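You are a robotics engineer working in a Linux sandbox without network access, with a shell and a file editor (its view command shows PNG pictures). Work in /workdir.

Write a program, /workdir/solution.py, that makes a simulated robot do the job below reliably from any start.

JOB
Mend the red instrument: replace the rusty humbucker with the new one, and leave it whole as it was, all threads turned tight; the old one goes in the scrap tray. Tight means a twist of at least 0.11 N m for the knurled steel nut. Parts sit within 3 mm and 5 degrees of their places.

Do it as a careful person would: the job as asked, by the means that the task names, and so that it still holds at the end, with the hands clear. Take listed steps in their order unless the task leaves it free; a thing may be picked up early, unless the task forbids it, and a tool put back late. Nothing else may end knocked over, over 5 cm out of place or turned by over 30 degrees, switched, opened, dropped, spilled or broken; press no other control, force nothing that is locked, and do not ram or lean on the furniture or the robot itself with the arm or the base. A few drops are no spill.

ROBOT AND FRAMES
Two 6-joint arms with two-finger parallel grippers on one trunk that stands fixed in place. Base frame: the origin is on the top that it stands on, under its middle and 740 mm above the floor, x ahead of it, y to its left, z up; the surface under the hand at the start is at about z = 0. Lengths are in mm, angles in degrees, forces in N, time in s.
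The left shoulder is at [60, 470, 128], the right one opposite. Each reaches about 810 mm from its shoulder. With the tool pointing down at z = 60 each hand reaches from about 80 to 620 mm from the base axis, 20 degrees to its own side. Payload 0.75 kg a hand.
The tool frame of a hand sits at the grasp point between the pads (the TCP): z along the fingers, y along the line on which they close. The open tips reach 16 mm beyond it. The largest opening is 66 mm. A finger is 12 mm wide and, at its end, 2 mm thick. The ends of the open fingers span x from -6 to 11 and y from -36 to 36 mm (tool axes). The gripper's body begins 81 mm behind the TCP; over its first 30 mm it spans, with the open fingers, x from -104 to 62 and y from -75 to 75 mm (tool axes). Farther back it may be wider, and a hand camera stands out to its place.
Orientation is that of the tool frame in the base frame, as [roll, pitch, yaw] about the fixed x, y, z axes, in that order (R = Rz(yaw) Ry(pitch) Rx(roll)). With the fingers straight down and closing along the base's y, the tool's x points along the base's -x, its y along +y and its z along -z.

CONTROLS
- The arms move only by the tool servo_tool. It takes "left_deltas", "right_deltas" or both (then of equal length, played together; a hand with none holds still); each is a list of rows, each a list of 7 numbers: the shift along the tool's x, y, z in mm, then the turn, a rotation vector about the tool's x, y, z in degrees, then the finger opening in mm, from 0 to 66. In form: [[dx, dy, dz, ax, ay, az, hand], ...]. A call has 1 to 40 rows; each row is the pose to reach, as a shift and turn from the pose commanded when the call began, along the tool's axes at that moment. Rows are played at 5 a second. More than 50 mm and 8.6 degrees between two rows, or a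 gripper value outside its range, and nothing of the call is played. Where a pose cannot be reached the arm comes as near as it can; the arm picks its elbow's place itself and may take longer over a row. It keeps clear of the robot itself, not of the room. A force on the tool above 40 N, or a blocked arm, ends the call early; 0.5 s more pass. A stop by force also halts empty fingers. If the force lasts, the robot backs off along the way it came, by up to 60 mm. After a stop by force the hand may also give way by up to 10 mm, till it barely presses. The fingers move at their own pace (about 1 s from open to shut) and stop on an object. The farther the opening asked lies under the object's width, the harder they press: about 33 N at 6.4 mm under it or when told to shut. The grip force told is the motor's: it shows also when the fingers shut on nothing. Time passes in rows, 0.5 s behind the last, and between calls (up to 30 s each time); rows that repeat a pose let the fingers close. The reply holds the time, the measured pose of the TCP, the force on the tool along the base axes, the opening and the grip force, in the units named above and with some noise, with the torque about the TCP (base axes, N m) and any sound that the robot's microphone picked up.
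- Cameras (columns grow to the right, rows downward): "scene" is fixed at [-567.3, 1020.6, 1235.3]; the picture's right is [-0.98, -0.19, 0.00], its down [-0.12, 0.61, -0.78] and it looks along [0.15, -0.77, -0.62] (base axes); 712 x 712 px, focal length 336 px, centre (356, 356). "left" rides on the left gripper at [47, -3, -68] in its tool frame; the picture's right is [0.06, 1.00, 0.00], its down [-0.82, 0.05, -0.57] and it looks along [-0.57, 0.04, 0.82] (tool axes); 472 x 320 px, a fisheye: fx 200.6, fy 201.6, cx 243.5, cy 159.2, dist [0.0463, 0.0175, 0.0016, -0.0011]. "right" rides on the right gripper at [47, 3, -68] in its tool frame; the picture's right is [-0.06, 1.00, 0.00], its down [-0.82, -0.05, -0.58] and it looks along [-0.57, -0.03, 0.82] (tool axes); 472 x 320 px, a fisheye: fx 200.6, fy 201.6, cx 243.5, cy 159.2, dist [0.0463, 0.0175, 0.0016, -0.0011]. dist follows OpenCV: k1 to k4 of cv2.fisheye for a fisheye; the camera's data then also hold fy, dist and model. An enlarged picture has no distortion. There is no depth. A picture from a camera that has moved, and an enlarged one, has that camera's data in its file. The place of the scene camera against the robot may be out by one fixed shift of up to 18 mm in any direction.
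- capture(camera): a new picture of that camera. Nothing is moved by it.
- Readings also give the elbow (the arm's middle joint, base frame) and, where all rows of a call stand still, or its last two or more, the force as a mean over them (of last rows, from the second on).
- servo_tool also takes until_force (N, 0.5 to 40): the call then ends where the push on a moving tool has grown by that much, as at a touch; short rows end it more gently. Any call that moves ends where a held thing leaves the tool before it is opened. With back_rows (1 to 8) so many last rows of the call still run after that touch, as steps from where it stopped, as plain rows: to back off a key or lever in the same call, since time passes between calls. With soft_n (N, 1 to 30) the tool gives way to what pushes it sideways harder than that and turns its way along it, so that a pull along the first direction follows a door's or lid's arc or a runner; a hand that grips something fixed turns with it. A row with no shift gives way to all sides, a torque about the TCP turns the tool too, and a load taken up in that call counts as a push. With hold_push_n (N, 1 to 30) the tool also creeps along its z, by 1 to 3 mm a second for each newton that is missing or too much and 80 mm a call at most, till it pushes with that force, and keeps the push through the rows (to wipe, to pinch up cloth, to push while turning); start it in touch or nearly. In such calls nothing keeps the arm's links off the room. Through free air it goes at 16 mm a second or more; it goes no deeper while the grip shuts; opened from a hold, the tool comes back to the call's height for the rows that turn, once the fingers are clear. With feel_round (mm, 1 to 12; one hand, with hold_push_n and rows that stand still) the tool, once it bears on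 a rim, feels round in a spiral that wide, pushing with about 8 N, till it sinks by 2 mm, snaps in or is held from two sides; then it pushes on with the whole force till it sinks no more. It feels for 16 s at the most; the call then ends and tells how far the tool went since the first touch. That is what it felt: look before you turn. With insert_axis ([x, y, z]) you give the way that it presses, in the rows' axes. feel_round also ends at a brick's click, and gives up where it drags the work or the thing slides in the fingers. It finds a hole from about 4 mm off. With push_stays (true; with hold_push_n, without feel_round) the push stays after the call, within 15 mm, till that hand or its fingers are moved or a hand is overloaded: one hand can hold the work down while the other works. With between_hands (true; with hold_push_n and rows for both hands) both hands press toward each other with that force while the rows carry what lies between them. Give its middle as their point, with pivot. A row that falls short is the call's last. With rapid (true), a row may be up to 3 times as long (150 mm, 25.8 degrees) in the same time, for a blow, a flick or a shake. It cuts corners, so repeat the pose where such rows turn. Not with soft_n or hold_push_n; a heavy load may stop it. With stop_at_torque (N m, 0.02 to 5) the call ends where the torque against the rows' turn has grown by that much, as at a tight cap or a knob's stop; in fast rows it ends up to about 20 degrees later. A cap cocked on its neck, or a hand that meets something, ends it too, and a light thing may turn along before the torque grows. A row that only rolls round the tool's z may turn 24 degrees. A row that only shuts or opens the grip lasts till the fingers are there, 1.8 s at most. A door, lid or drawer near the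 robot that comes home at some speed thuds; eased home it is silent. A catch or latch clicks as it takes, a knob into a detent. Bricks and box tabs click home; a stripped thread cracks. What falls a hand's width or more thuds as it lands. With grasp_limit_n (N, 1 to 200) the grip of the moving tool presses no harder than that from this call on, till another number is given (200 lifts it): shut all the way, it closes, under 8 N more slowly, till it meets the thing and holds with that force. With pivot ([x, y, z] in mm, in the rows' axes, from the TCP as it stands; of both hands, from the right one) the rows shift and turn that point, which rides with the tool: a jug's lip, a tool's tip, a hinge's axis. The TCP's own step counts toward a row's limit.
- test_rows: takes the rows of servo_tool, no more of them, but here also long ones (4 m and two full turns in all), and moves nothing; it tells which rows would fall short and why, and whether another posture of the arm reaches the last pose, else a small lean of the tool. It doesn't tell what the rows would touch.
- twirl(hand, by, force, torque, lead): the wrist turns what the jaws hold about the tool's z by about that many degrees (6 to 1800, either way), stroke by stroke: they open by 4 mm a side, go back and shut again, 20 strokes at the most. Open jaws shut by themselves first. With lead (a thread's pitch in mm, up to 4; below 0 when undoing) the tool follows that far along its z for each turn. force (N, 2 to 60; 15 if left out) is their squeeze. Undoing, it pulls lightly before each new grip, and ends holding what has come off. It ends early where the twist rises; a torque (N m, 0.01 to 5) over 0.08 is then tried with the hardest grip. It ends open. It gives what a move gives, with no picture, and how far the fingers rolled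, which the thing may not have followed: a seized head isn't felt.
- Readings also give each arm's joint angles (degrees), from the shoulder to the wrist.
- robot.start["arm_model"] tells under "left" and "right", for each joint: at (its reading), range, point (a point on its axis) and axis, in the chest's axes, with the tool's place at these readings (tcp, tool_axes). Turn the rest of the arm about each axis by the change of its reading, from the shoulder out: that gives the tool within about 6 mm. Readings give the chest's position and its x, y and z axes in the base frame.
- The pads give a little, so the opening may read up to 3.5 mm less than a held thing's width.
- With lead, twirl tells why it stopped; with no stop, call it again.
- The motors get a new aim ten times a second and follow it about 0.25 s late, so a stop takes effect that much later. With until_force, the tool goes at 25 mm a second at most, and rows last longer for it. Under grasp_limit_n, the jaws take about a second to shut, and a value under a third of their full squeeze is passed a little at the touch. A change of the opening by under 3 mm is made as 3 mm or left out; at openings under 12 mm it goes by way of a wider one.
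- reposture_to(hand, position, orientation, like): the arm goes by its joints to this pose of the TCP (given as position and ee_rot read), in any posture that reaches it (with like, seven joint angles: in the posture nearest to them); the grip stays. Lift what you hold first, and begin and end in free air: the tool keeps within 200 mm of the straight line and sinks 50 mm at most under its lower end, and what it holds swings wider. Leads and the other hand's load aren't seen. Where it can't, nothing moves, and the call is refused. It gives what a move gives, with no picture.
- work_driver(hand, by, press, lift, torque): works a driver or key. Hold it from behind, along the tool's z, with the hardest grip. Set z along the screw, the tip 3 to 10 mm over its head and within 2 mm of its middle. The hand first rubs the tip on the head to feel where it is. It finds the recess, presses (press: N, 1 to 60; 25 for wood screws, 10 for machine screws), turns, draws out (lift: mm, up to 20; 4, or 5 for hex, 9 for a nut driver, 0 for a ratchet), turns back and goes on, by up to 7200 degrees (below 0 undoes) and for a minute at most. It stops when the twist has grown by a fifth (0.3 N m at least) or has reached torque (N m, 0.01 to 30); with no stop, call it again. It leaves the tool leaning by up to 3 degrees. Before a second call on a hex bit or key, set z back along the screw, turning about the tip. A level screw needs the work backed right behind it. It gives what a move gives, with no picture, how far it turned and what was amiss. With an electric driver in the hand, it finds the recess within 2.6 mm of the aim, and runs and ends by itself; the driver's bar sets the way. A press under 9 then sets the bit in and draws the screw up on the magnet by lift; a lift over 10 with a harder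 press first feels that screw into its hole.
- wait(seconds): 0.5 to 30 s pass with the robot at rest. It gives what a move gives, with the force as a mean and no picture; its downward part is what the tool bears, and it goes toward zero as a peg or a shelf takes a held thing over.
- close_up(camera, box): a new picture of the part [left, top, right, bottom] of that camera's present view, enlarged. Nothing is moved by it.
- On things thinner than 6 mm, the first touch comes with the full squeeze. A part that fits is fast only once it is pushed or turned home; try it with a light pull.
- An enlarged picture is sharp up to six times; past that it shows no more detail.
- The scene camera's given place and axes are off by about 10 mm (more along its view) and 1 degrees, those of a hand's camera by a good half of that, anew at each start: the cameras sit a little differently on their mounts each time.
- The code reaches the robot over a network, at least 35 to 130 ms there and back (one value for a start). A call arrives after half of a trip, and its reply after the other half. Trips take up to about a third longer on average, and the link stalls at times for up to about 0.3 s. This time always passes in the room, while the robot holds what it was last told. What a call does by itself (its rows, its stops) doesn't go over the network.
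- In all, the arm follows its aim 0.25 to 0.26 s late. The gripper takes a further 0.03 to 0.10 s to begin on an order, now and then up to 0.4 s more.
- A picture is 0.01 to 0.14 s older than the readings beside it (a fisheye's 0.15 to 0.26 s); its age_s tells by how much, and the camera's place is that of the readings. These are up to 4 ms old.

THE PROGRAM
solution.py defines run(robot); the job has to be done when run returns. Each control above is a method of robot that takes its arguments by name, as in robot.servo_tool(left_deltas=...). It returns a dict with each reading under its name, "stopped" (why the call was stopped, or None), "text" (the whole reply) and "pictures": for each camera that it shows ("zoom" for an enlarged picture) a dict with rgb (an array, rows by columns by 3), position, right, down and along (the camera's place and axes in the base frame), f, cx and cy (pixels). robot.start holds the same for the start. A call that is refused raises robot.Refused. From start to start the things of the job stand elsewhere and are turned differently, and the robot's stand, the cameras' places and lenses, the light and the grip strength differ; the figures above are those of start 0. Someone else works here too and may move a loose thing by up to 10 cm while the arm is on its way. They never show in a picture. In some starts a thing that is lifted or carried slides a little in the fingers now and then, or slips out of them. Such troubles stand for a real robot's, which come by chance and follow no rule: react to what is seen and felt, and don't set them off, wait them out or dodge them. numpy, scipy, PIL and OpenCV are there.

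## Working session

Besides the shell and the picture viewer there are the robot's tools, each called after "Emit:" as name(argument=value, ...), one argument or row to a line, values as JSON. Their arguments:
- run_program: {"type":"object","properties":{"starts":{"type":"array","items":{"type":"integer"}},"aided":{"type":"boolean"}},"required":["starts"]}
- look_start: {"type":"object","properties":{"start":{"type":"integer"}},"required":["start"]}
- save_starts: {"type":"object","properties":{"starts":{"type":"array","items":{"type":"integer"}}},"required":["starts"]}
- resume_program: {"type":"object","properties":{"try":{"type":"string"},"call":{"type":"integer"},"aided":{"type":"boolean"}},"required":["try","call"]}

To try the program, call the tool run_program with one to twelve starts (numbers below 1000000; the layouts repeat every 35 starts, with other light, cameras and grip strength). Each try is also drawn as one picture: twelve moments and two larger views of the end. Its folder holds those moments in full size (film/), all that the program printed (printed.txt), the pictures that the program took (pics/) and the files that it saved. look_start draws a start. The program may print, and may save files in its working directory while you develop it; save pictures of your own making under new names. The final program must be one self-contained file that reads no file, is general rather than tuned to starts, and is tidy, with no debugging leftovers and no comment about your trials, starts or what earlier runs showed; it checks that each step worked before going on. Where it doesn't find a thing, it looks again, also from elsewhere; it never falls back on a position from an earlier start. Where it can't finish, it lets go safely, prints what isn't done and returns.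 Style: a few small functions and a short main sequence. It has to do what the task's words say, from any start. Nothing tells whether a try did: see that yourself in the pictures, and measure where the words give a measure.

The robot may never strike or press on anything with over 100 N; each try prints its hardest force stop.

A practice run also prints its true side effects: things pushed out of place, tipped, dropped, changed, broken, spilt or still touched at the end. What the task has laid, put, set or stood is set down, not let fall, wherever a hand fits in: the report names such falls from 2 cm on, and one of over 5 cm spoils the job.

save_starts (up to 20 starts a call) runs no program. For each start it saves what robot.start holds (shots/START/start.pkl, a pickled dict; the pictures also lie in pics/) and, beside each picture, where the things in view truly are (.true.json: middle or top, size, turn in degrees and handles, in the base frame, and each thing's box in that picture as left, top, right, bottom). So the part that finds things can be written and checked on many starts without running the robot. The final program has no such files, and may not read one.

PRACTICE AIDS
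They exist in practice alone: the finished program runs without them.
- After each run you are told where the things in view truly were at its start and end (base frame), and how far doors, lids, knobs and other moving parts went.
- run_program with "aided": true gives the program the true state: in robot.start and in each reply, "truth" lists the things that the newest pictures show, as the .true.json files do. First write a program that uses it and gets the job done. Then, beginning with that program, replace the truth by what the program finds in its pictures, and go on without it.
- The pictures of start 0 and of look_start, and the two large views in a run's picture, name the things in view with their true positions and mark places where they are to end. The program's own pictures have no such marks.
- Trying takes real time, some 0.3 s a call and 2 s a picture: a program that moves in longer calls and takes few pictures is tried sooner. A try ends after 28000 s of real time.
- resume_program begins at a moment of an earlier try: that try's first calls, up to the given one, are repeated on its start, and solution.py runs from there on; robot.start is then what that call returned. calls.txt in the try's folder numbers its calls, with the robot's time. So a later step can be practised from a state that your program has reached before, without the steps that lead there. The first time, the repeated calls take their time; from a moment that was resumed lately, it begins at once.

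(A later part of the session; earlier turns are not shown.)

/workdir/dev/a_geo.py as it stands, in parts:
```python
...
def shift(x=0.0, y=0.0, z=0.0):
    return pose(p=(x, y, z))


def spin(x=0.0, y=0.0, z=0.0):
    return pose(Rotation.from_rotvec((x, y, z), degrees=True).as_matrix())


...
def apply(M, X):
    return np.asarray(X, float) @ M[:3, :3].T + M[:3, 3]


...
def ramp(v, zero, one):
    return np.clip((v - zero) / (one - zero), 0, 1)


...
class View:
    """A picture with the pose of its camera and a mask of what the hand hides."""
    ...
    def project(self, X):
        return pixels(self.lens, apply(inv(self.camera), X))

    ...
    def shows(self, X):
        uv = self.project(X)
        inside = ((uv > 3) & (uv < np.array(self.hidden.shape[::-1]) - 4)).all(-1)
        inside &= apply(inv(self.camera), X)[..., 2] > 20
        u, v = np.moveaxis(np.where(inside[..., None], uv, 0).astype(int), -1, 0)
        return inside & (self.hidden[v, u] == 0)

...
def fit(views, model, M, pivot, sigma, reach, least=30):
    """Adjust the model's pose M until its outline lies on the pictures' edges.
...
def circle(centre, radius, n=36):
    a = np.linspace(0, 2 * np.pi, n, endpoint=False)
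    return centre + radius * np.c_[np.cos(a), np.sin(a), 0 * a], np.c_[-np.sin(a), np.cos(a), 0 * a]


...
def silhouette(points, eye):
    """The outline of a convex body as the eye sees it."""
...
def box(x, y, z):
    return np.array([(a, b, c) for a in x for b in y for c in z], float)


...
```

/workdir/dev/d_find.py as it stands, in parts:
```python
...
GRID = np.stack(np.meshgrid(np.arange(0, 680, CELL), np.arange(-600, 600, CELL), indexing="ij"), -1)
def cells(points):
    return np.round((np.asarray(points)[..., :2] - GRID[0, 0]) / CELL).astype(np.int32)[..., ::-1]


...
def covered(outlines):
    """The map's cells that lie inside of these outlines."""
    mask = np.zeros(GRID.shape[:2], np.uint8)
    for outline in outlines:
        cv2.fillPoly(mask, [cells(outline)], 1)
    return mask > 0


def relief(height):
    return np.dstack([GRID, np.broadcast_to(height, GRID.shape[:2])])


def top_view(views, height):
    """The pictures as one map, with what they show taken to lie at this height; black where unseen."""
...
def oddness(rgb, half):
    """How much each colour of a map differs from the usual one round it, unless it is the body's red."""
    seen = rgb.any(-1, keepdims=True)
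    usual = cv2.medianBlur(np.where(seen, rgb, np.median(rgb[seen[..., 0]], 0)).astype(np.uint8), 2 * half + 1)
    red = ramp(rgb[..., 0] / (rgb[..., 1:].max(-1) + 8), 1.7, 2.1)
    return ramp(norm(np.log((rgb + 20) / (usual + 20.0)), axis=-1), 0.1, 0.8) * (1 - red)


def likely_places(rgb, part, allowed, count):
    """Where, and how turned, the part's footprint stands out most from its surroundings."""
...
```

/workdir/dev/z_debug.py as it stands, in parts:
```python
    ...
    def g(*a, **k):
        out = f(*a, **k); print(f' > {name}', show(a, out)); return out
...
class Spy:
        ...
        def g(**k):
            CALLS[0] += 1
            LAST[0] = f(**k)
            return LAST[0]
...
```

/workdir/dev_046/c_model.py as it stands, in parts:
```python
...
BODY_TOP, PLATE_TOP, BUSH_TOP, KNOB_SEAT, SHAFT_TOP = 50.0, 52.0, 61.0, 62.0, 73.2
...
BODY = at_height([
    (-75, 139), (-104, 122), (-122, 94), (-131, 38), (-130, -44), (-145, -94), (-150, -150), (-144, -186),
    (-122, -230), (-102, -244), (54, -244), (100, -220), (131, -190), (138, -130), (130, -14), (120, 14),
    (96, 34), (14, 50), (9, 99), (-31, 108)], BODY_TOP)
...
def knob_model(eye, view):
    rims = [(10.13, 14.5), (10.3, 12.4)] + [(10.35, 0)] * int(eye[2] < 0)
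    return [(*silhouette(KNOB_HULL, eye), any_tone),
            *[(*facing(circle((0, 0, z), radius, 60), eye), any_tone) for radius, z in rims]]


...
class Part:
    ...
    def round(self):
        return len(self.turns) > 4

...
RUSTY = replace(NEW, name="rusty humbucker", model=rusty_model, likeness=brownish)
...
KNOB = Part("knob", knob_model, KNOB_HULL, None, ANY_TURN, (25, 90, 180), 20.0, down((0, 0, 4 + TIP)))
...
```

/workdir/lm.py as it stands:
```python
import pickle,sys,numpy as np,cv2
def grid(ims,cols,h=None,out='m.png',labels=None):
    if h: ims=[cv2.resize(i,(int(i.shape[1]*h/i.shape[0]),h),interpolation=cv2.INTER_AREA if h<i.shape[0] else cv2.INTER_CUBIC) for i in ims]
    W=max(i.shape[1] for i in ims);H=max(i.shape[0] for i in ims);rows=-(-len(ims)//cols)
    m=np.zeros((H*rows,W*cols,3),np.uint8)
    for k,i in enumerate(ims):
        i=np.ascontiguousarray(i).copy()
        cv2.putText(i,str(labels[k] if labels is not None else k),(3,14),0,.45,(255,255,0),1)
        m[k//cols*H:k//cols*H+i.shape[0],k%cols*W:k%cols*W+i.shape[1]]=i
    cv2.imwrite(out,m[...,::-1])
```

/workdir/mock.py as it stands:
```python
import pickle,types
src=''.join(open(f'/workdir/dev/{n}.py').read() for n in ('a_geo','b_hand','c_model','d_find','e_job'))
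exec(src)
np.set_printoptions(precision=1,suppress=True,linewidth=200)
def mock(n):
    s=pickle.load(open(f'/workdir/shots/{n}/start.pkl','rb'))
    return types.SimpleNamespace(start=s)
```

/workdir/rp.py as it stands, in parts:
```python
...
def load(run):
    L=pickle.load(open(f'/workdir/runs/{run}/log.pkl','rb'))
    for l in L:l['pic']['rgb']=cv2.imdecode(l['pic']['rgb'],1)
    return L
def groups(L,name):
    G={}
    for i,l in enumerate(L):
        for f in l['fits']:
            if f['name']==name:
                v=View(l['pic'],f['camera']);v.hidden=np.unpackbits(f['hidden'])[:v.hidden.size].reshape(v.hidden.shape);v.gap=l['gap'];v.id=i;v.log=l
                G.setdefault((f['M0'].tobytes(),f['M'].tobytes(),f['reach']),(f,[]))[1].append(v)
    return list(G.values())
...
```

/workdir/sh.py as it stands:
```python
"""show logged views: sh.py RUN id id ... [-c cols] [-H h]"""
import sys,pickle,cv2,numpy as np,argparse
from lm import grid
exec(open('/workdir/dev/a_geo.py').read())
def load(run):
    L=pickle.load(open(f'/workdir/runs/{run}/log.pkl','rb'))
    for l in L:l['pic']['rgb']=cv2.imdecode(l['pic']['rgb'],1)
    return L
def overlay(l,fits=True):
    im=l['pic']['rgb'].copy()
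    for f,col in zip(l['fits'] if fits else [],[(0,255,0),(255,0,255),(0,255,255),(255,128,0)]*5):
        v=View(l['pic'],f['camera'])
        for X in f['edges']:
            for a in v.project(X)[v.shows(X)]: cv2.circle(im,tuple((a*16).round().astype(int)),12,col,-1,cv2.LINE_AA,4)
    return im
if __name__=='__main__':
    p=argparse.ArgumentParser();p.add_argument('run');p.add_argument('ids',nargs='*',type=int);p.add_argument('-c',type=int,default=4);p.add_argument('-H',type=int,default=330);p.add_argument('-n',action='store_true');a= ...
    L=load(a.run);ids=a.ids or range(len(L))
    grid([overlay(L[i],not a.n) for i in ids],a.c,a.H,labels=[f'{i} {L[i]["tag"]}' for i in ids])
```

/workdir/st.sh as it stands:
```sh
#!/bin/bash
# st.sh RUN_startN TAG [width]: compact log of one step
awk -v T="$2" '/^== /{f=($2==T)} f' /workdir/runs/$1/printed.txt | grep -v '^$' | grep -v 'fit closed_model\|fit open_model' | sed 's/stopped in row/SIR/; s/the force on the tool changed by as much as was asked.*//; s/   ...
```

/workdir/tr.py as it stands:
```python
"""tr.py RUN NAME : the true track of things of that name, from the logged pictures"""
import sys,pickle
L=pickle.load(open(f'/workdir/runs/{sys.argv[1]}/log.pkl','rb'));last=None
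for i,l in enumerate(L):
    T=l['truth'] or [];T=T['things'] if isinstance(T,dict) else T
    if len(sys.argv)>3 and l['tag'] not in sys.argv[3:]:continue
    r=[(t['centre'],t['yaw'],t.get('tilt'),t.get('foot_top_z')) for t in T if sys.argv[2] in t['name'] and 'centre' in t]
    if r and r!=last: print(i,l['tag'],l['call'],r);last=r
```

View /workdir/m.png

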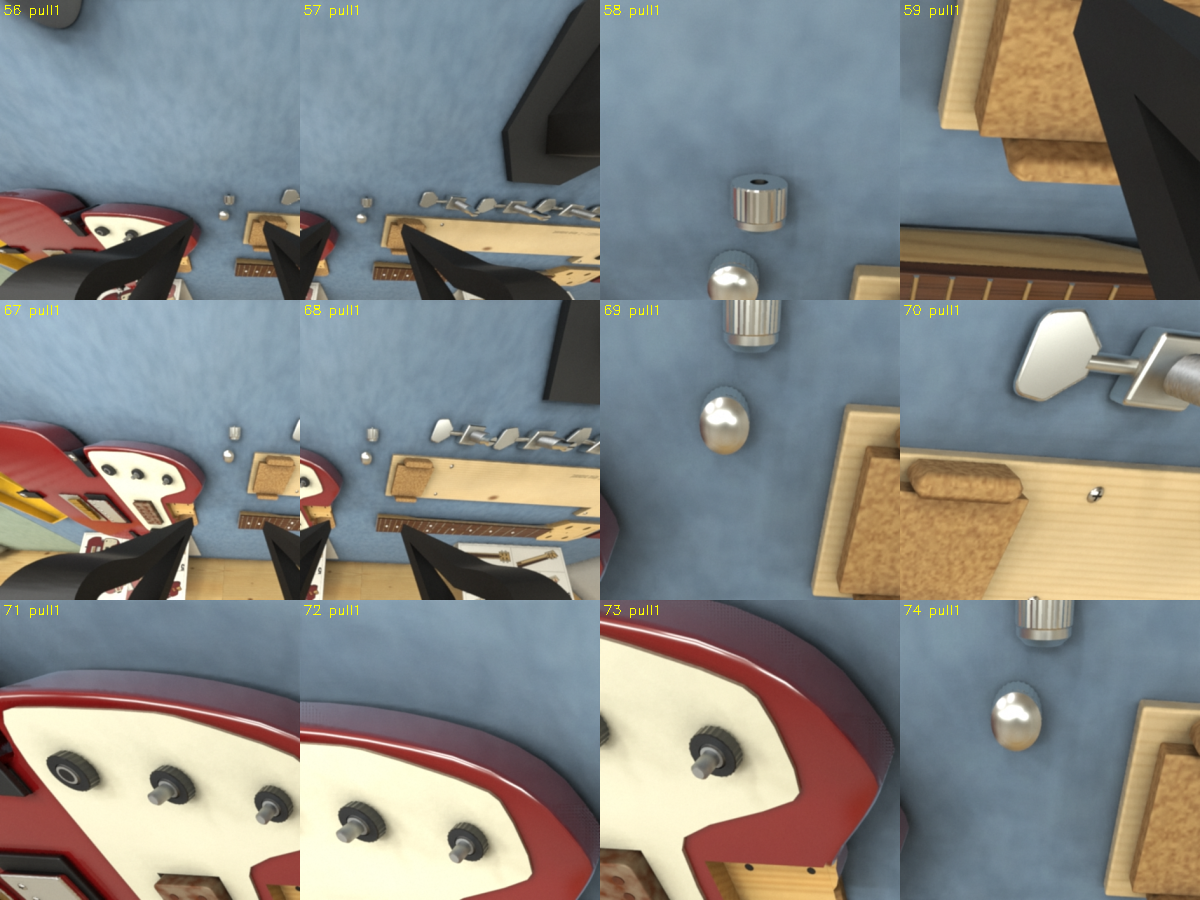

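```bash
cd /workdir && ./st.sh 049_start29 scrap 170 | grep -v '^ fit [a-z]*_model #\[[0-9]*\] share 0.[0-5]' | head -70; python3 tr.py 049_start29 rusty scrap | head
```

```text
== scrap call 382
 > choose_grasp [368.3 -8.3 36. 0.4 0. ] [ 0. 0. 0. -0. 0. 0.] 49.4
 r travel [368.3 -8.3 136. ] miss [ 1.2 -0.1 5.5] [ 0.4 -0.1 0.1] gap 49.0 c384 
 > tune right sag [-0.02 -1.24 -0.52 0.11 0.11 0.02] friction [0.09 0.85 0.39 0.19 0.21 0.24]
 r travel [368.3 -8.3 129.5] miss [0.5 0.6 1.4] [ 0.2 -0. -0.1] gap 49.0 c390 
 > fix True [2.7 0.32 1.2 0.94 2.78 2.64]
 fit rusty_model #[80] share 0.95 d [ 0.06 -0.31 -0.07] [-0.01 0.51 -0.03]
 r travel [368.7 -8.6 86.2] miss [-1. 1.4 6.5] [ 0.5 -0.2 0.1] gap 49.0 c394 
 > fix True [ 2.28 -0.32 -0.06 0.71 3.28 2.26]
 fit rusty_model #[83] share 0.95 d [-0.11 -0.92 -1.26] [0.03 0.87 0.01]
 r feel [368.7 -9.6 68.2] miss [ 0.7 -1. -1.5] [-0. -0.1 -0. ] gap 49.0 c398 
 r home_in [369.3 -9.5 69.4] miss [0.4 0.4 2. ] [ 0. -0.1 -0. ] gap 49.0 c399 
 r home_in [368.7 -9.6 68.2] miss [ 0.4 -0. 0.4] [ 0.1 -0.1 0.2] gap 49.0 c400 
 r grip at [368.5 -9.3 67.8] j6 -59.4 F [4.4, 8.2, 0.7] Tz 0.02 gap 37.5 c401 
 r take [368.5 -9.3 97.8] miss [0.5 0.4 3.9] [ 0.5 -0.4 -0. ] gap 37.5 c402 
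 fit rusty_model #[84] share 0.93 d [ 0.28 -0.13 -0.37] [-0.17 -0.18 0.02]
 > see_held True [-0.5 -0.09 -0. 0.15 -0.19 -0.12]
Trying again: the rusty humbucker slipped out of the fingers
 r grip at [367. -10.6 143.3] j6 -58.8 F [-5.0, -8.4, -3.4] Tz -0.01 gap 11.0 c406 
 r travel [367. -10.6 143.3] miss [ 0.2 0.2 -3.3] [-0.1 0.1 0.1] gap 66.0 c407 
 > fix True [2.2 1.03 1.55 0.89 2.21 2.9 ]
  ( #[87] 17 best 0.29 )
  ( #[88] 17 best 0.32 )
  ( #[89] 17 best 0.28 )
  ( #[90] 17 best 0.26 )
  ( #[91] 19 best 0.44 )
  ( #[92] 17 best 0.14 )
  ( #[93] 17 best 0.35 )
  ( #[94] 17 best 0.37 )
  ( #[95] 17 best 0.14 )
 r travel [310. -80. 200.] miss [-0.1 0.3 -4. ] [-0.5 -0. 0.1] gap 66.0 c419 
 > tune right sag [-0.02 -1.02 -0.37 0. -0.07 0.02] friction [0.09 0.75 0.43 0.22 0.18 0.19]
 r travel [310. -80. 200.] miss [-0.3 0.6 0.7] [ 0. 0.1 -0. ] gap 66.0 c425 
 > fix True [ 2.24 -1.35 -1.15 0.14 2.33 2.22]
  ( #[98] 17 best 0.28 )
  ( #[99] 17 best 0.35 )
  ( #[100] 17 best 0.25 )
  ( #[101] 17 best 0.32 )
  ( #[102] 19 best 0.45 )
  ( #[103] 17 best 0.15 )
  ( #[104] 17 best 0.28 )
  ( #[105] 17 best 0.30 )
  ( #[106] 17 best 0.33 )
 r travel [380. -80. 200.] miss [-0.2 0.2 0.7] [ 0.1 -0.1 -0.2] gap 66.0 c437 
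 r travel [380. -80. 200.] miss [-0.1 1. 0.9] [ 0.1 -0.2 0.3] gap 66.0 c438 
 > fix True [ 3.07 -0.61 -2.34 -0.46 2.44 1.74]
  ( #[109] 17 best 0.25 )
  ( #[110] 17 best 0.38 )
  ( #[111] 17 best 0.13 )
  ( #[112] 17 best 0.32 )
  ( #[113] 17 best 0.21 )
  ( #[114] 17 best 0.36 )
  ( #[115] 17 best 0.32 )
  ( #[116] 17 best 0.18 )
  ( #[117] 17 best 0.35 )
 r travel [310. -80. 200.] miss [ 0.8 -0.3 -0.3] [-0.1 0.2 -0.1] gap 66.0 c450 
 r travel [310. -80. 200.] miss [ 0.8 -0.4 -0.6] [-0.1 0.2 -0.1] gap 66.0 c451 
 > fix True [1.98 0.12 1.09 0.98 2.23 2.67]
  ( #[120] 17 best 0.26 )
  ( #[121] 17 best 0.28 )
  ( #[122] 19 best 0.41 )
  ( #[123] 17 best 0.38 )
  ( #[124] 17 best 0.32 )
  ( #[125] 17 best 0.13 )
  ( #[126] 20 best 0.48 )
  ( #[127] 17 best 0.19 )
  ( #[128] 17 best 0.21 )
 r travel [ 310. -140.6 200. ] miss [ 0.1 0.5 -0.1] [-0.1 -0.1 0.2] gap 66.0 c463 
 r travel [ 310. -140.6 200. ] miss [ 0. 0.8 -0.3] [-0.1 -0. -0.1] gap 66.0 c464 
 > fix True [3.77 2.03 1.87 1.51 2.83 2.63]
78 scrap 391 [([366.0, -13.0, 50.0], -90.0, 0, [36.0, 63.0])]
84 scrap 403 [([365.0, -13.0, 76.0], -90.0, 1, [62.0, 89.0])]
85 scrap 408 [([360.0, 1.0, 68.0], -90.0, 86, [39.0, 98.0])]
```

```bash
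cd /workdir && rm -f m.png && python3 sh.py 049_start29 85 86 87 96 97 98 107 108 109 118 119 120 -n -c 4 -H 300
```

```text
(no output)
```

View /workdir/m.png

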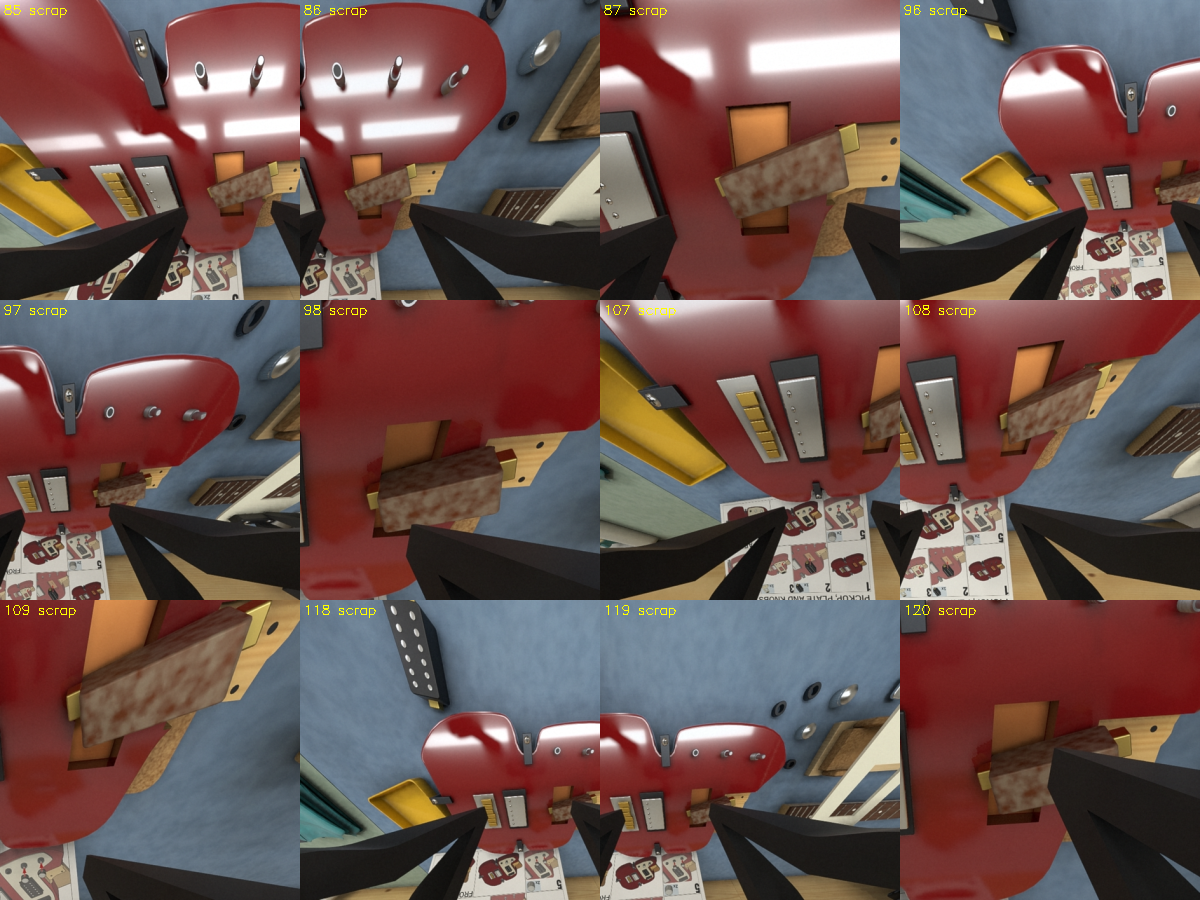

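```bash
cd /workdir && for d in runs/04[2-9]_start*; do awk -v D=$(basename $d) '/^== /{t=$2} /slipped out/{s=s" "t} /is not where it was$/{m=m" "t} END{print D, "| slips:", s, "| moved:", m, "| last", t}' $d/printed.txt; done | cut -c1-170; ls runs | tail -3; cat rp.py | head -40; cat res.py
```

```text
042_start0 | slips:  | moved:  | last nut1
042_start3 | slips:  | moved:  | last new
043_start0 | slips:  | moved:  knob0 | last knob0
043_start1 | slips:  | moved:  | last refit
043_start27 | slips:  scrap | moved:  | last scrap
043_start3 | slips:  | moved:  nut0 | last nut0
043_start31 | slips:  pull1 | moved:  | last pull1
043_start8 | slips:  | moved:  | last supplies
044_start0 | slips:  | moved:  | last clear
044_start1 | slips:  | moved:  nut0 | last nut0
044_start27 | slips:  lift | moved:  new | last nut0
044_start3 | slips:  | moved:  | last clear
044_start31 | slips:  | moved:  | last undo2
044_start8 | slips:  | moved:  | last supplies
045_start1 | slips:  | moved:  | last nut0
046_start1 | slips:  | moved:  nut2 nut2 | last nut2
046_start18 | slips:  | moved:  | last supplies
046_start27 | slips:  | moved:  nut1 | last clear
046_start31 | slips:  | moved:  | last clear
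046_start6 | slips:  | moved:  | last clear
046_start8 | slips:  lift | moved:  | last clear
047_start1 | slips:  | moved:  | last clear
047_start15 | slips:  | moved:  | last clear
047_start16 | slips:  | moved:  | last new
047_start18 | slips:  | moved:  new | last clear
047_start26 | slips:  new new | moved:  | last clear
047_start28 | slips:  | moved:  | last new
047_start31 | slips:  | moved:  | last clear
047_start33 | slips:  | moved:  | last clear
048_start16 | slips:  | moved:  | last nut1
049_start10 | slips:  | moved:  knob0 | last clear
049_start12 | slips:  pull1 pull1 | moved:  pull1 pull1 pull1 pull1 pull1 pull1 pull1 | last pull1
049_start13 | slips:  | moved:  | last clear
049_start14 | slips:  | moved:  nut0 | last clear
049_start17 | slips:  | moved:  knob1 | last clear
049_start19 | slips:  | moved:  | last clear
049_start20 | slips:  | moved:  | last clear
049_start23 | slips:  | moved:  | last clear
049_start28 | slips:  | moved:  | last clear
049_start29 | slips:  scrap | moved:  | last scrap
049_start4 | slips:  | moved:  | last clear
049_start7 | slips:  | moved:  | last clear
049_start29
049_start4
049_start7
"""replay logged fits with the present models: rp.py RUN NAME"""
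import sys
exec(open('/workdir/mock.py').read())
np.set_printoptions(precision=2)
def load(run):
    L=pickle.load(open(f'/workdir/runs/{run}/log.pkl','rb'))
    for l in L:l['pic']['rgb']=cv2.imdecode(l['pic']['rgb'],1)
    return L
def groups(L,name):
    G={}
    for i,l in enumerate(L):
        for f in l['fits']:
            if f['name']==name:
                v=View(l['pic'],f['camera']);v.hidden=np.unpackbits(f['hidden'])[:v.hidden.size].reshape(v.hidden.shape);v.gap=l['gap'];v.id=i;v.log=l
                G.setdefault((f['M0'].tobytes(),f['M'].tobytes(),f['reach']),(f,[]))[1].append(v)
    return list(G.values())
def dd(M,f):
    d=M@inv(f['M0']);return np.r_[apply(d,f['pivot'])-f['pivot'],rotvec(d)]
def resid(views,model,M,k):
    """median signed offset in mm-ish px of the k-th edge group"""
    J,pl,w=measure(views,lambda e,v:[model(e,v)[k]],M,M[:3,3],3)
    ok=w[:,0]>.2
    if ok.sum()<4:return (0,np.nan)
    return int(ok.sum()),round(float(np.median(pl[ok,0]/norm(J[ok,:2],axis=1))),2)
if __name__=='__main__':
    L=load(sys.argv[1]);model=globals()[sys.argv[2]]
    for f,vs in groups(L,sys.argv[2]):
        M,sh=fit(vs,model,f['M0'],f['pivot'],f['sigma'],f['reach'])
        print([v.id for v in vs],vs[0].log['pose'][:3,3].round(),f"{f['share']:.2f}",dd(f['M'],f),f'| {sh:.2f}',dd(M,f)-dd(f['M'],f),*[resid(vs,model,M,int(k)) for k in sys.argv[3:]])
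"""res.py RUN STEP : append resume state to solution.py, print the call number"""
import sys,pickle,base64
C=pickle.load(open(f'/workdir/runs/{sys.argv[1]}/check.pkl','rb'))
if len(sys.argv)<3: print({k:v[0] for k,v in C.items()}); sys.exit()
n,b=C[sys.argv[2]]
open('/workdir/solution.py','a').write(f'\nRESUME = {(sys.argv[2],n,base64.b64encode(b).decode())!r}\n')
print('resume',sys.argv[1],'call',n)
```

```bash
cd /workdir
cp -r dev dev_049; cat mock.py | head -30; cat q8.py; python3 - <<'E'
import pickle
L=pickle.load(open('/workdir/runs/049_start12/log.pkl','rb'))
print(len(L))
T=L[58]['truth'];T=T['things'] if isinstance(T,dict) else T
for t in T: print(t)
E
```

```text
import pickle,types
src=''.join(open(f'/workdir/dev/{n}.py').read() for n in ('a_geo','b_hand','c_model','d_find','e_job'))
exec(src)
np.set_printoptions(precision=1,suppress=True,linewidth=200)
def mock(n):
    s=pickle.load(open(f'/workdir/shots/{n}/start.pkl','rb'))
    return types.SimpleNamespace(start=s)
"""top views of lookouts with candidates: q8.py RUN PART x y ids"""
import sys
exec(open('/workdir/rp.py').read().split("if __name__")[0])
from lm import grid
run,part,c=sys.argv[1],globals()[sys.argv[2]],np.array(sys.argv[3:5],float)
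L=load(run);gy=-62.6 if int(run.split('start')[1])%35==31 else -12.6
gs={g[1][0].id:g for n in ('closed_model','open_model') for g in groups(L,n)};ims=[]
for i in map(int,sys.argv[5:]):
    f,vs=gs[i];G=f['M0'];T=shift(365.4,gy,0)@inv(G)
    for v in vs:v.camera=T@((G@inv(f['M'])) if f['share']>.68 else np.eye(4))@v.camera
    body=covered([apply(T@G,BODY)]);rgb=top_view(vs,body*BODY_TOP+0.8*part.top);im=rgb.astype(np.uint8)
    for k,M in enumerate(likely_places(rgb,part,~body,8)):cv2.putText(im,str(k),tuple(map(int,cells(M[:2,3]))),0,.4,(0,255,0))
    cv2.circle(im,tuple(map(int,cells(c))),25,(255,0,255))
    ims.append(im[:260,:330] if c[1]<0 else im[:260,230:560])
grid(ims,3,330)
612
{'name': 'new humbucker', 'centre': [214.0, -368.0, 14.0], 'size': [38.0, 86.0, 27.0], 'yaw': -77.0, 'tilt': 0, 'foot_top_z': [0.0, 27.0]}
{'name': 'scratch plate', 'centre': [349.0, 17.0, 58.0], 'size': [151.0, 221.0, 16.0], 'yaw': -90.0, 'tilt': 0, 'foot_top_z': [50.0, 67.0]}
{'name': 'knurled steel nut', 'centre': [277.0, 65.0, 56.0], 'size': [18.0, 17.0, 8.0], 'yaw': -90.0, 'tilt': 0, 'foot_top_z': [52.0, 60.0]}
{'name': 'knurled steel nut', 'centre': [270.0, 15.0, 56.0], 'size': [18.0, 17.0, 8.0], 'yaw': -90.0, 'tilt': 0, 'foot_top_z': [52.0, 60.0]}
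{'name': 'knurled steel nut', 'centre': [266.0, -33.0, 56.0], 'size': [18.0, 17.0, 8.0], 'yaw': -90.0, 'tilt': 0, 'foot_top_z': [52.0, 60.0]}
{'name': 'dome knob', 'centre': [246.0, 176.0, 9.0], 'size': [21.0, 20.0, 18.0], 'yaw': -91.0, 'tilt': 0, 'foot_top_z': [0.0, 18.0]}
{'name': 'dome knob', 'centre': [212.0, 185.0, 10.0], 'size': [21.0, 20.0, 18.0], 'yaw': -87.0, 'tilt': 89, 'foot_top_z': [0.0, 21.0]}
{'name': 'rusty humbucker', 'centre': [366.0, -13.0, 50.0], 'size': [38.0, 86.0, 27.0], 'yaw': -90.0, 'tilt': 0, 'foot_top_z': [36.0, 63.0]}
{'name': 'scrap tray', 'top': [377.0, -353.0, 4.0], 'size': [124.0, 124.0], 'yaw': -67.0}
{'name': 'bass tuner', 'centre': [202.0, 325.0, 28.0], 'size': [78.0, 30.0, 57.0], 'yaw': -92.0, 'tilt': 0, 'foot_top_z': [0.0, 57.0]}
{'name': 'scrap tray', 'centre': [377.0, -353.0, 15.0], 'size': [130.0, 130.0, 30.0], 'yaw': -67.0, 'tilt': 0, 'foot_top_z': [0.0, 30.0]}
{'name': 'bass tuner', 'centre': [204.0, 440.0, 28.0], 'size': [78.0, 30.0, 57.0], 'yaw': -88.0, 'tilt': 0, 'foot_top_z': [0.0, 57.0]}
{'name': 'leaflet', 'centre': [618.0, -163.0, 133.0], 'size': [420.0, 193.0, 265.0], 'yaw': -86.0, 'tilt': 0, 'foot_top_z': [0.0, 265.0]}
{'name': 'bass tuner', 'centre': [201.0, 555.0, 28.0], 'size': [78.0, 30.0, 57.0], 'yaw': -94.0, 'tilt': 0, 'foot_top_z': [0.0, 57.0]}
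{'name': 'folded teal t-shirt', 'centre': [324.0, -648.0, 31.0], 'size': [189.0, 229.0, 21.0], 'yaw': -89.0, 'tilt': 0, 'foot_top_z': [18.0, 43.0]}
{'name': 'folded teal t-shirt', 'centre': [327.0, -644.0, 10.0], 'size': [189.0, 229.0, 21.0], 'yaw': -91.0, 'tilt': 0, 'foot_top_z': [-2.0, 22.0]}
```

```bash
cd /workdir && cat > q10.py <<'E'
exec(open('/workdir/rp.py').read().split("if __name__")[0])
from lm import grid
L=load('049_start12')
def view(i):
    l=L[i];v=View(l['pic'],l['fits'][0]['camera'] if l['fits'] else l['camera'])
    if l['fits']: v.hidden=np.unpackbits(l['fits'][0]['hidden'])[:v.hidden.size].reshape(v.hidden.shape)
    return v
ims=[]
c=np.array([213.,187,10.3])
for i in range(56,300):
    v=view(i)
    if v.lens['f']<400 or not L[i]['fits']:continue
    uv=v.project(c)
    if not (60<uv[0]<410 and 60<uv[1]<410):continue
    best=(None,0)
    for yaw in (-10,0,10):
        M=shift(*c)@spin(z=yaw)@spin(y=90)@shift(z=-8.85)
        best=max(best,KNOB.fit(v,M,(3,3,2,8,8,8),25),key=lambda a:a[1])
    M,sh=best
    if M is None:continue
    print(i,round(sh,2),apply(M,KNOB.middle),M[:3,2],round(v.lens['f']),max(f['share'] for f in L[i]['fits']))
    im=L[i]['pic']['rgb'].copy();u0=(uv-80).astype(int).clip(0,310);im=cv2.resize(im[u0[1]:u0[1]+160,u0[0]:u0[0]+160],None,fx=3,fy=3,interpolation=cv2.INTER_CUBIC)
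    for X,_,_ in knob_model(apply(inv(M),v.camera[:3,3]),v):
        for a in (v.project(apply(M,X))-u0+.5)*3-.5: cv2.circle(im,tuple((a*16).round().astype(int)),20,(0,255,0),-1,cv2.LINE_AA,4)
    ims.append(im)
grid(ims[:12],4,330)
E
rm -f m.png; python3 q10.py
```

```text
58 0.65 [212.68 189.1   10.58] [1.   0.04 0.03] 845 0.6323529411764706
80 0.68 [213.93 181.2   10.33] [1.   0.03 0.02] 1180 0.7
82 0.6 [214.87 182.44  10.47] [0.99 0.01 0.17] 1194 0.75
86 0.7 [213.87 181.24  10.5 ] [1.   0.04 0.02] 1202 1.0
90 0.72 [212.98 186.84  11.23] [1.   0.06 0.03] 1152 0.23275862068965517
93 0.7 [212.81 186.58  10.84] [1.   0.06 0.02] 855 0.625
115 0.65 [213.11 181.79  13.27] [1.   0.04 0.01] 1173 0.7571428571428571
117 0.7 [212.9  181.94  10.71] [1.   0.03 0.02] 1194 0.7246376811594203
124 0.67 [212.77 186.91  11.42] [1.   0.05 0.  ] 896 0.4649122807017544
125 0.73 [212.95 187.01  11.15] [ 1.    0.06 -0.01] 570 0.5701754385964912
128 0.62 [212.22 187.04  11.62] [ 1.    0.05 -0.01] 836 0.6428571428571429
150 0.57 [215.11 182.56  10.49] [ 0.99 -0.    0.17] 1196 0.7428571428571429
152 0.6 [214.12 182.02  11.26] [1.   0.02 0.01] 1200 0.7279411764705882
154 0.75 [214.03 181.    11.7 ] [1.   0.04 0.01] 1232 0.6617647058823529
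172 0.73 [213.88 187.34   9.73] [ 1.    0.06 -0.01] 800 0.7361963190184049
173 0.64 [213.96 186.39   9.55] [ 1.    0.05 -0.01] 718 0.6397058823529411
174 0.71 [213.93 187.4    9.79] [ 1.    0.05 -0.01] 804 0.635036496350365
178 0.72 [214.03 187.4    9.29] [ 1.    0.06 -0.01] 852 0.6
183 0.68 [212.81 188.4   10.89] [1.   0.06 0.  ] 826 0.6617647058823529
186 0.72 [212.69 188.03  10.58] [1.   0.06 0.  ] 758 0.6911764705882353
187 0.71 [212.83 188.02  10.29] [1.   0.05 0.01] 857 0.6428571428571429
194 0.69 [213.85 188.68  11.28] [1.   0.05 0.03] 1157 0.6458333333333334
195 0.65 [213.77 188.56  11.27] [1.   0.05 0.02] 1132 0.6617647058823529
216 0.69 [214.07 186.2    9.96] [1.   0.06 0.03] 966 0.6617647058823529
217 0.74 [214.1  186.15  10.61] [1.   0.05 0.03] 603 0.7426470588235294
218 0.53 [214.4  186.71   7.68] [0.99 0.02 0.15] 1389 0.4264705882352941
221 0.71 [214.23 187.37   7.54] [1.   0.05 0.02] 857 0.7388059701492538
223 0.76 [214.16 187.41   7.16] [1.   0.05 0.02] 876 0.75
243 0.71 [213.96 181.    10.37] [1.   0.03 0.01] 1215 0.7
245 0.67 [213.83 181.08  10.32] [1.   0.03 0.02] 1194 0.7116564417177914
265 0.73 [213.78 186.36   9.56] [ 1.    0.05 -0.  ] 804 0.6470588235294118
266 0.71 [213.77 187.34   9.9 ] [ 1.    0.06 -0.01] 736 0.6428571428571429
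267 0.75 [213.69 187.3    9.41] [ 1.    0.06 -0.01] 811 0.6617647058823529
272 0.72 [213.8  187.42   9.48] [ 1.    0.06 -0.01] 859 0.573170731707317
276 0.74 [213.31 187.93  11.36] [1.   0.06 0.01] 833 0.6
279 0.71 [213.32 187.81  11.51] [1.   0.06 0.01] 751 0.7142857142857143
280 0.75 [213.38 187.74  11.19] [1.   0.06 0.01] 848 0.7
287 0.7 [213.3  188.67  12.02] [1.   0.06 0.02] 1129 0.631578947368421
288 0.7 [213.1  188.77  11.55] [1.   0.06 0.02] 1139 0.5769230769230769
```

View /workdir/m.png

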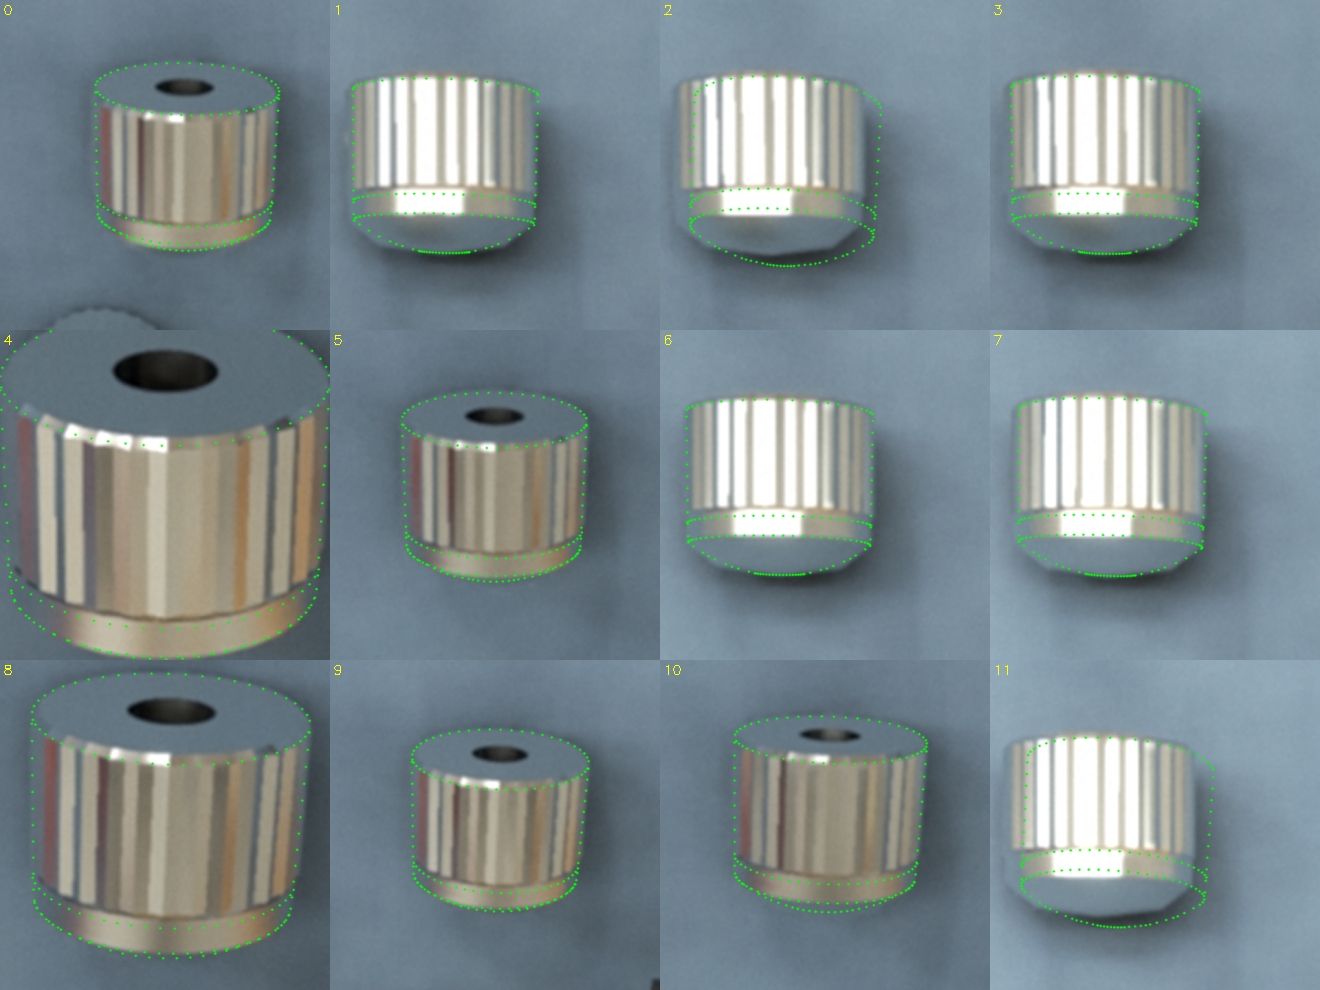

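```bash
cd /workdir && cat > q11.py <<'E'
exec(open('/workdir/rp.py').read().split("if __name__")[0])
from lm import grid
L=load('049_start12')
gs={g[1][0].id:g for n in ('closed_model','open_model') for g in groups(L,n)};ims=[]
for i in (56,67,78,91,102,113,126,137):
    f,vs=gs[i];G=f['M0']
    for v in vs:v.camera=((G@inv(f['M'])) if f['share']>.68 else np.eye(4))@v.camera
    body=covered([apply(G,BODY)]);height=body*BODY_TOP+0.7*17.7
    rgb=top_view(vs,height);im=rgb.astype(np.uint8)
    lens=pickle.load(open('shots/12/start.pkl','rb'))['pictures']['left']
    allowed=ramp(norm(GRID-(198,186),axis=-1),400,120)*View(lens,vs[0].log['pose']@vs[0].log['eye']).shows(relief(height))
    od=(oddness(rgb,13)*255*(allowed>0)).astype(np.uint8)
    im=cv2.resize(im[50:200,320:470],None,fx=3,fy=3);od=cv2.cvtColor(cv2.resize(od[50:200,320:470],None,fx=3,fy=3),cv2.COLOR_GRAY2RGB)
    for k,M in enumerate(likely_places(rgb,KNOB,allowed,12)):
        cv2.putText(od,str(k),tuple(map(int,(cells(M[:2,3])-(320,50))*3)),0,.6,(0,255,0),2)
    ims+=[im,od]
grid(ims,4,300)
E
ls shots | tr '\n' ' '; rm -f m.png; python3 q11.py
```

```text
0 1 10 11 12 13 14 15 16 17 18 19 2 20 21 22 23 24 25 26 27 28 29 3 30 31 32 33 34 4 5 6 7 8 9 Traceback (most recent call last):
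  File "/workdir/q11.py", line 6, in <module>
    f,vs=gs[i];G=f['M0']
         ~~^^^
KeyError: 91
```

View /workdir/m.png

```text
The path /workdir/m.png does not exist. Please provide a valid path.
```

```bash
cd /workdir && sed -i 's/for i in (56,67,78,91,102,113,126,137):/for i in [k for k in sorted(gs) if k>=56][:8]:/' q11.py && rm -f m.png; python3 q11.py
```

```text
(no output)
```

View /workdir/m.png

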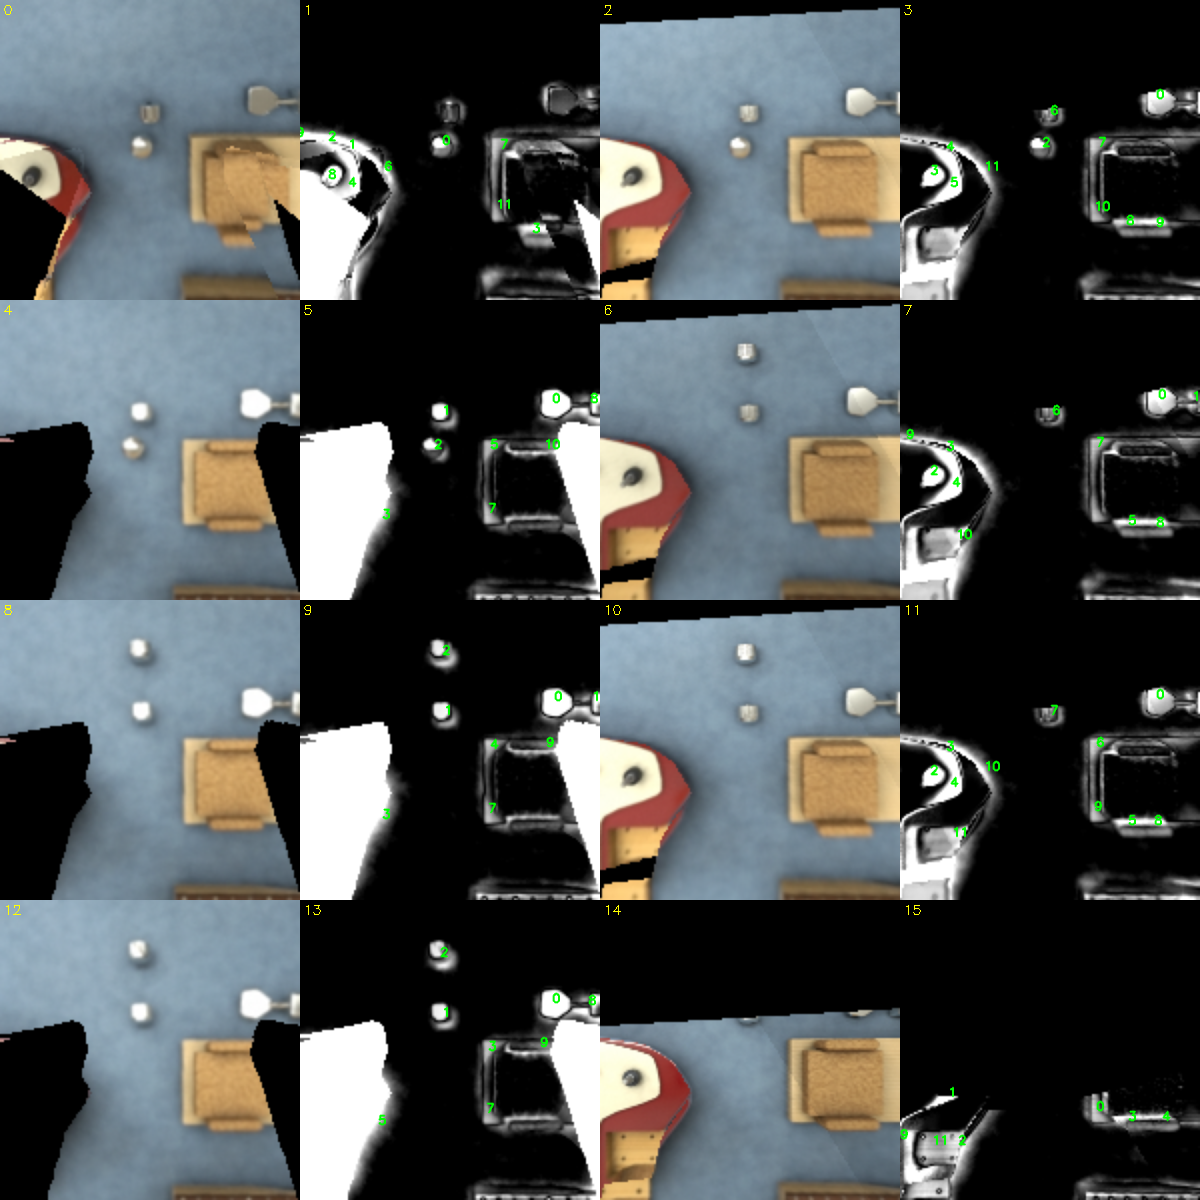

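```bash
cd /workdir && cat > q12.py <<'E'
exec(open('/workdir/rp.py').read().split("if __name__")[0])
from lm import grid
L=load('049_start29')
def view(i):
    l=L[i];v=View(l['pic'],l['fits'][0]['camera'] if l['fits'] else l['camera'])
    if l['fits']: v.hidden=np.unpackbits(l['fits'][0]['hidden'])[:v.hidden.size].reshape(v.hidden.shape)
    return v
B=box((-35,35),(-19,19),(0,25.9));EARS=[box((s*35,s*43),(-7,7),(0,3)) for s in(-1,1)]
def m(eye,view): return [(*silhouette(B,eye),any_tone)]+[(*silhouette(e,eye),yellow_tone) for e in EARS]
ims=[];c=np.array([364.,5,68])
for i in range(87,len(L)):
    v=view(i)
    if v.lens['f']<300 or not L[i]['fits']:continue
    uv=v.project(c)
    if not (150<uv[0]<320 and 150<uv[1]<320):continue
    best=(None,0)
    for yaw in (90,100,110,120):
      for s in (90,-90):
        M=shift(*c)@spin(z=yaw)@spin(x=s)@shift(z=-13)
        best=max(best,fit([v],m,M,c,(8,8,8,10,10,10),80),key=lambda a:a[1])
    M,sh=best
    if M is None:continue
    print(i,round(sh,2),apply(M,RUSTY.middle),M[:3,2],round(v.lens['f']))
    im=L[i]['pic']['rgb'].copy()
    for X,_,_ in m(apply(inv(M),v.camera[:3,3]),v):
        for a in v.project(apply(M,X)): cv2.circle(im,tuple((a*16).round().astype(int)),12,(0,255,0),-1,cv2.LINE_AA,4)
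    ims.append(im)
grid(ims[:9],3,440)
E
rm -f m.png; python3 q12.py
```

```text
87 0.72 [362.16   5.27  67.81] [0.95 0.31 0.07] 343
88 0.73 [362.75   6.53  64.14] [0.95 0.32 0.04] 342
98 0.63 [363.76   6.68  65.99] [0.95 0.32 0.05] 436
99 0.66 [363.83   6.97  65.65] [0.95 0.32 0.05] 427
103 0.62 [363.66   6.87  66.  ] [0.94 0.32 0.05] 506
120 0.73 [362.93   6.56  66.08] [-0.95 -0.31 -0.07] 537
121 0.63 [363.31   6.58  66.26] [0.95 0.31 0.07] 535
```

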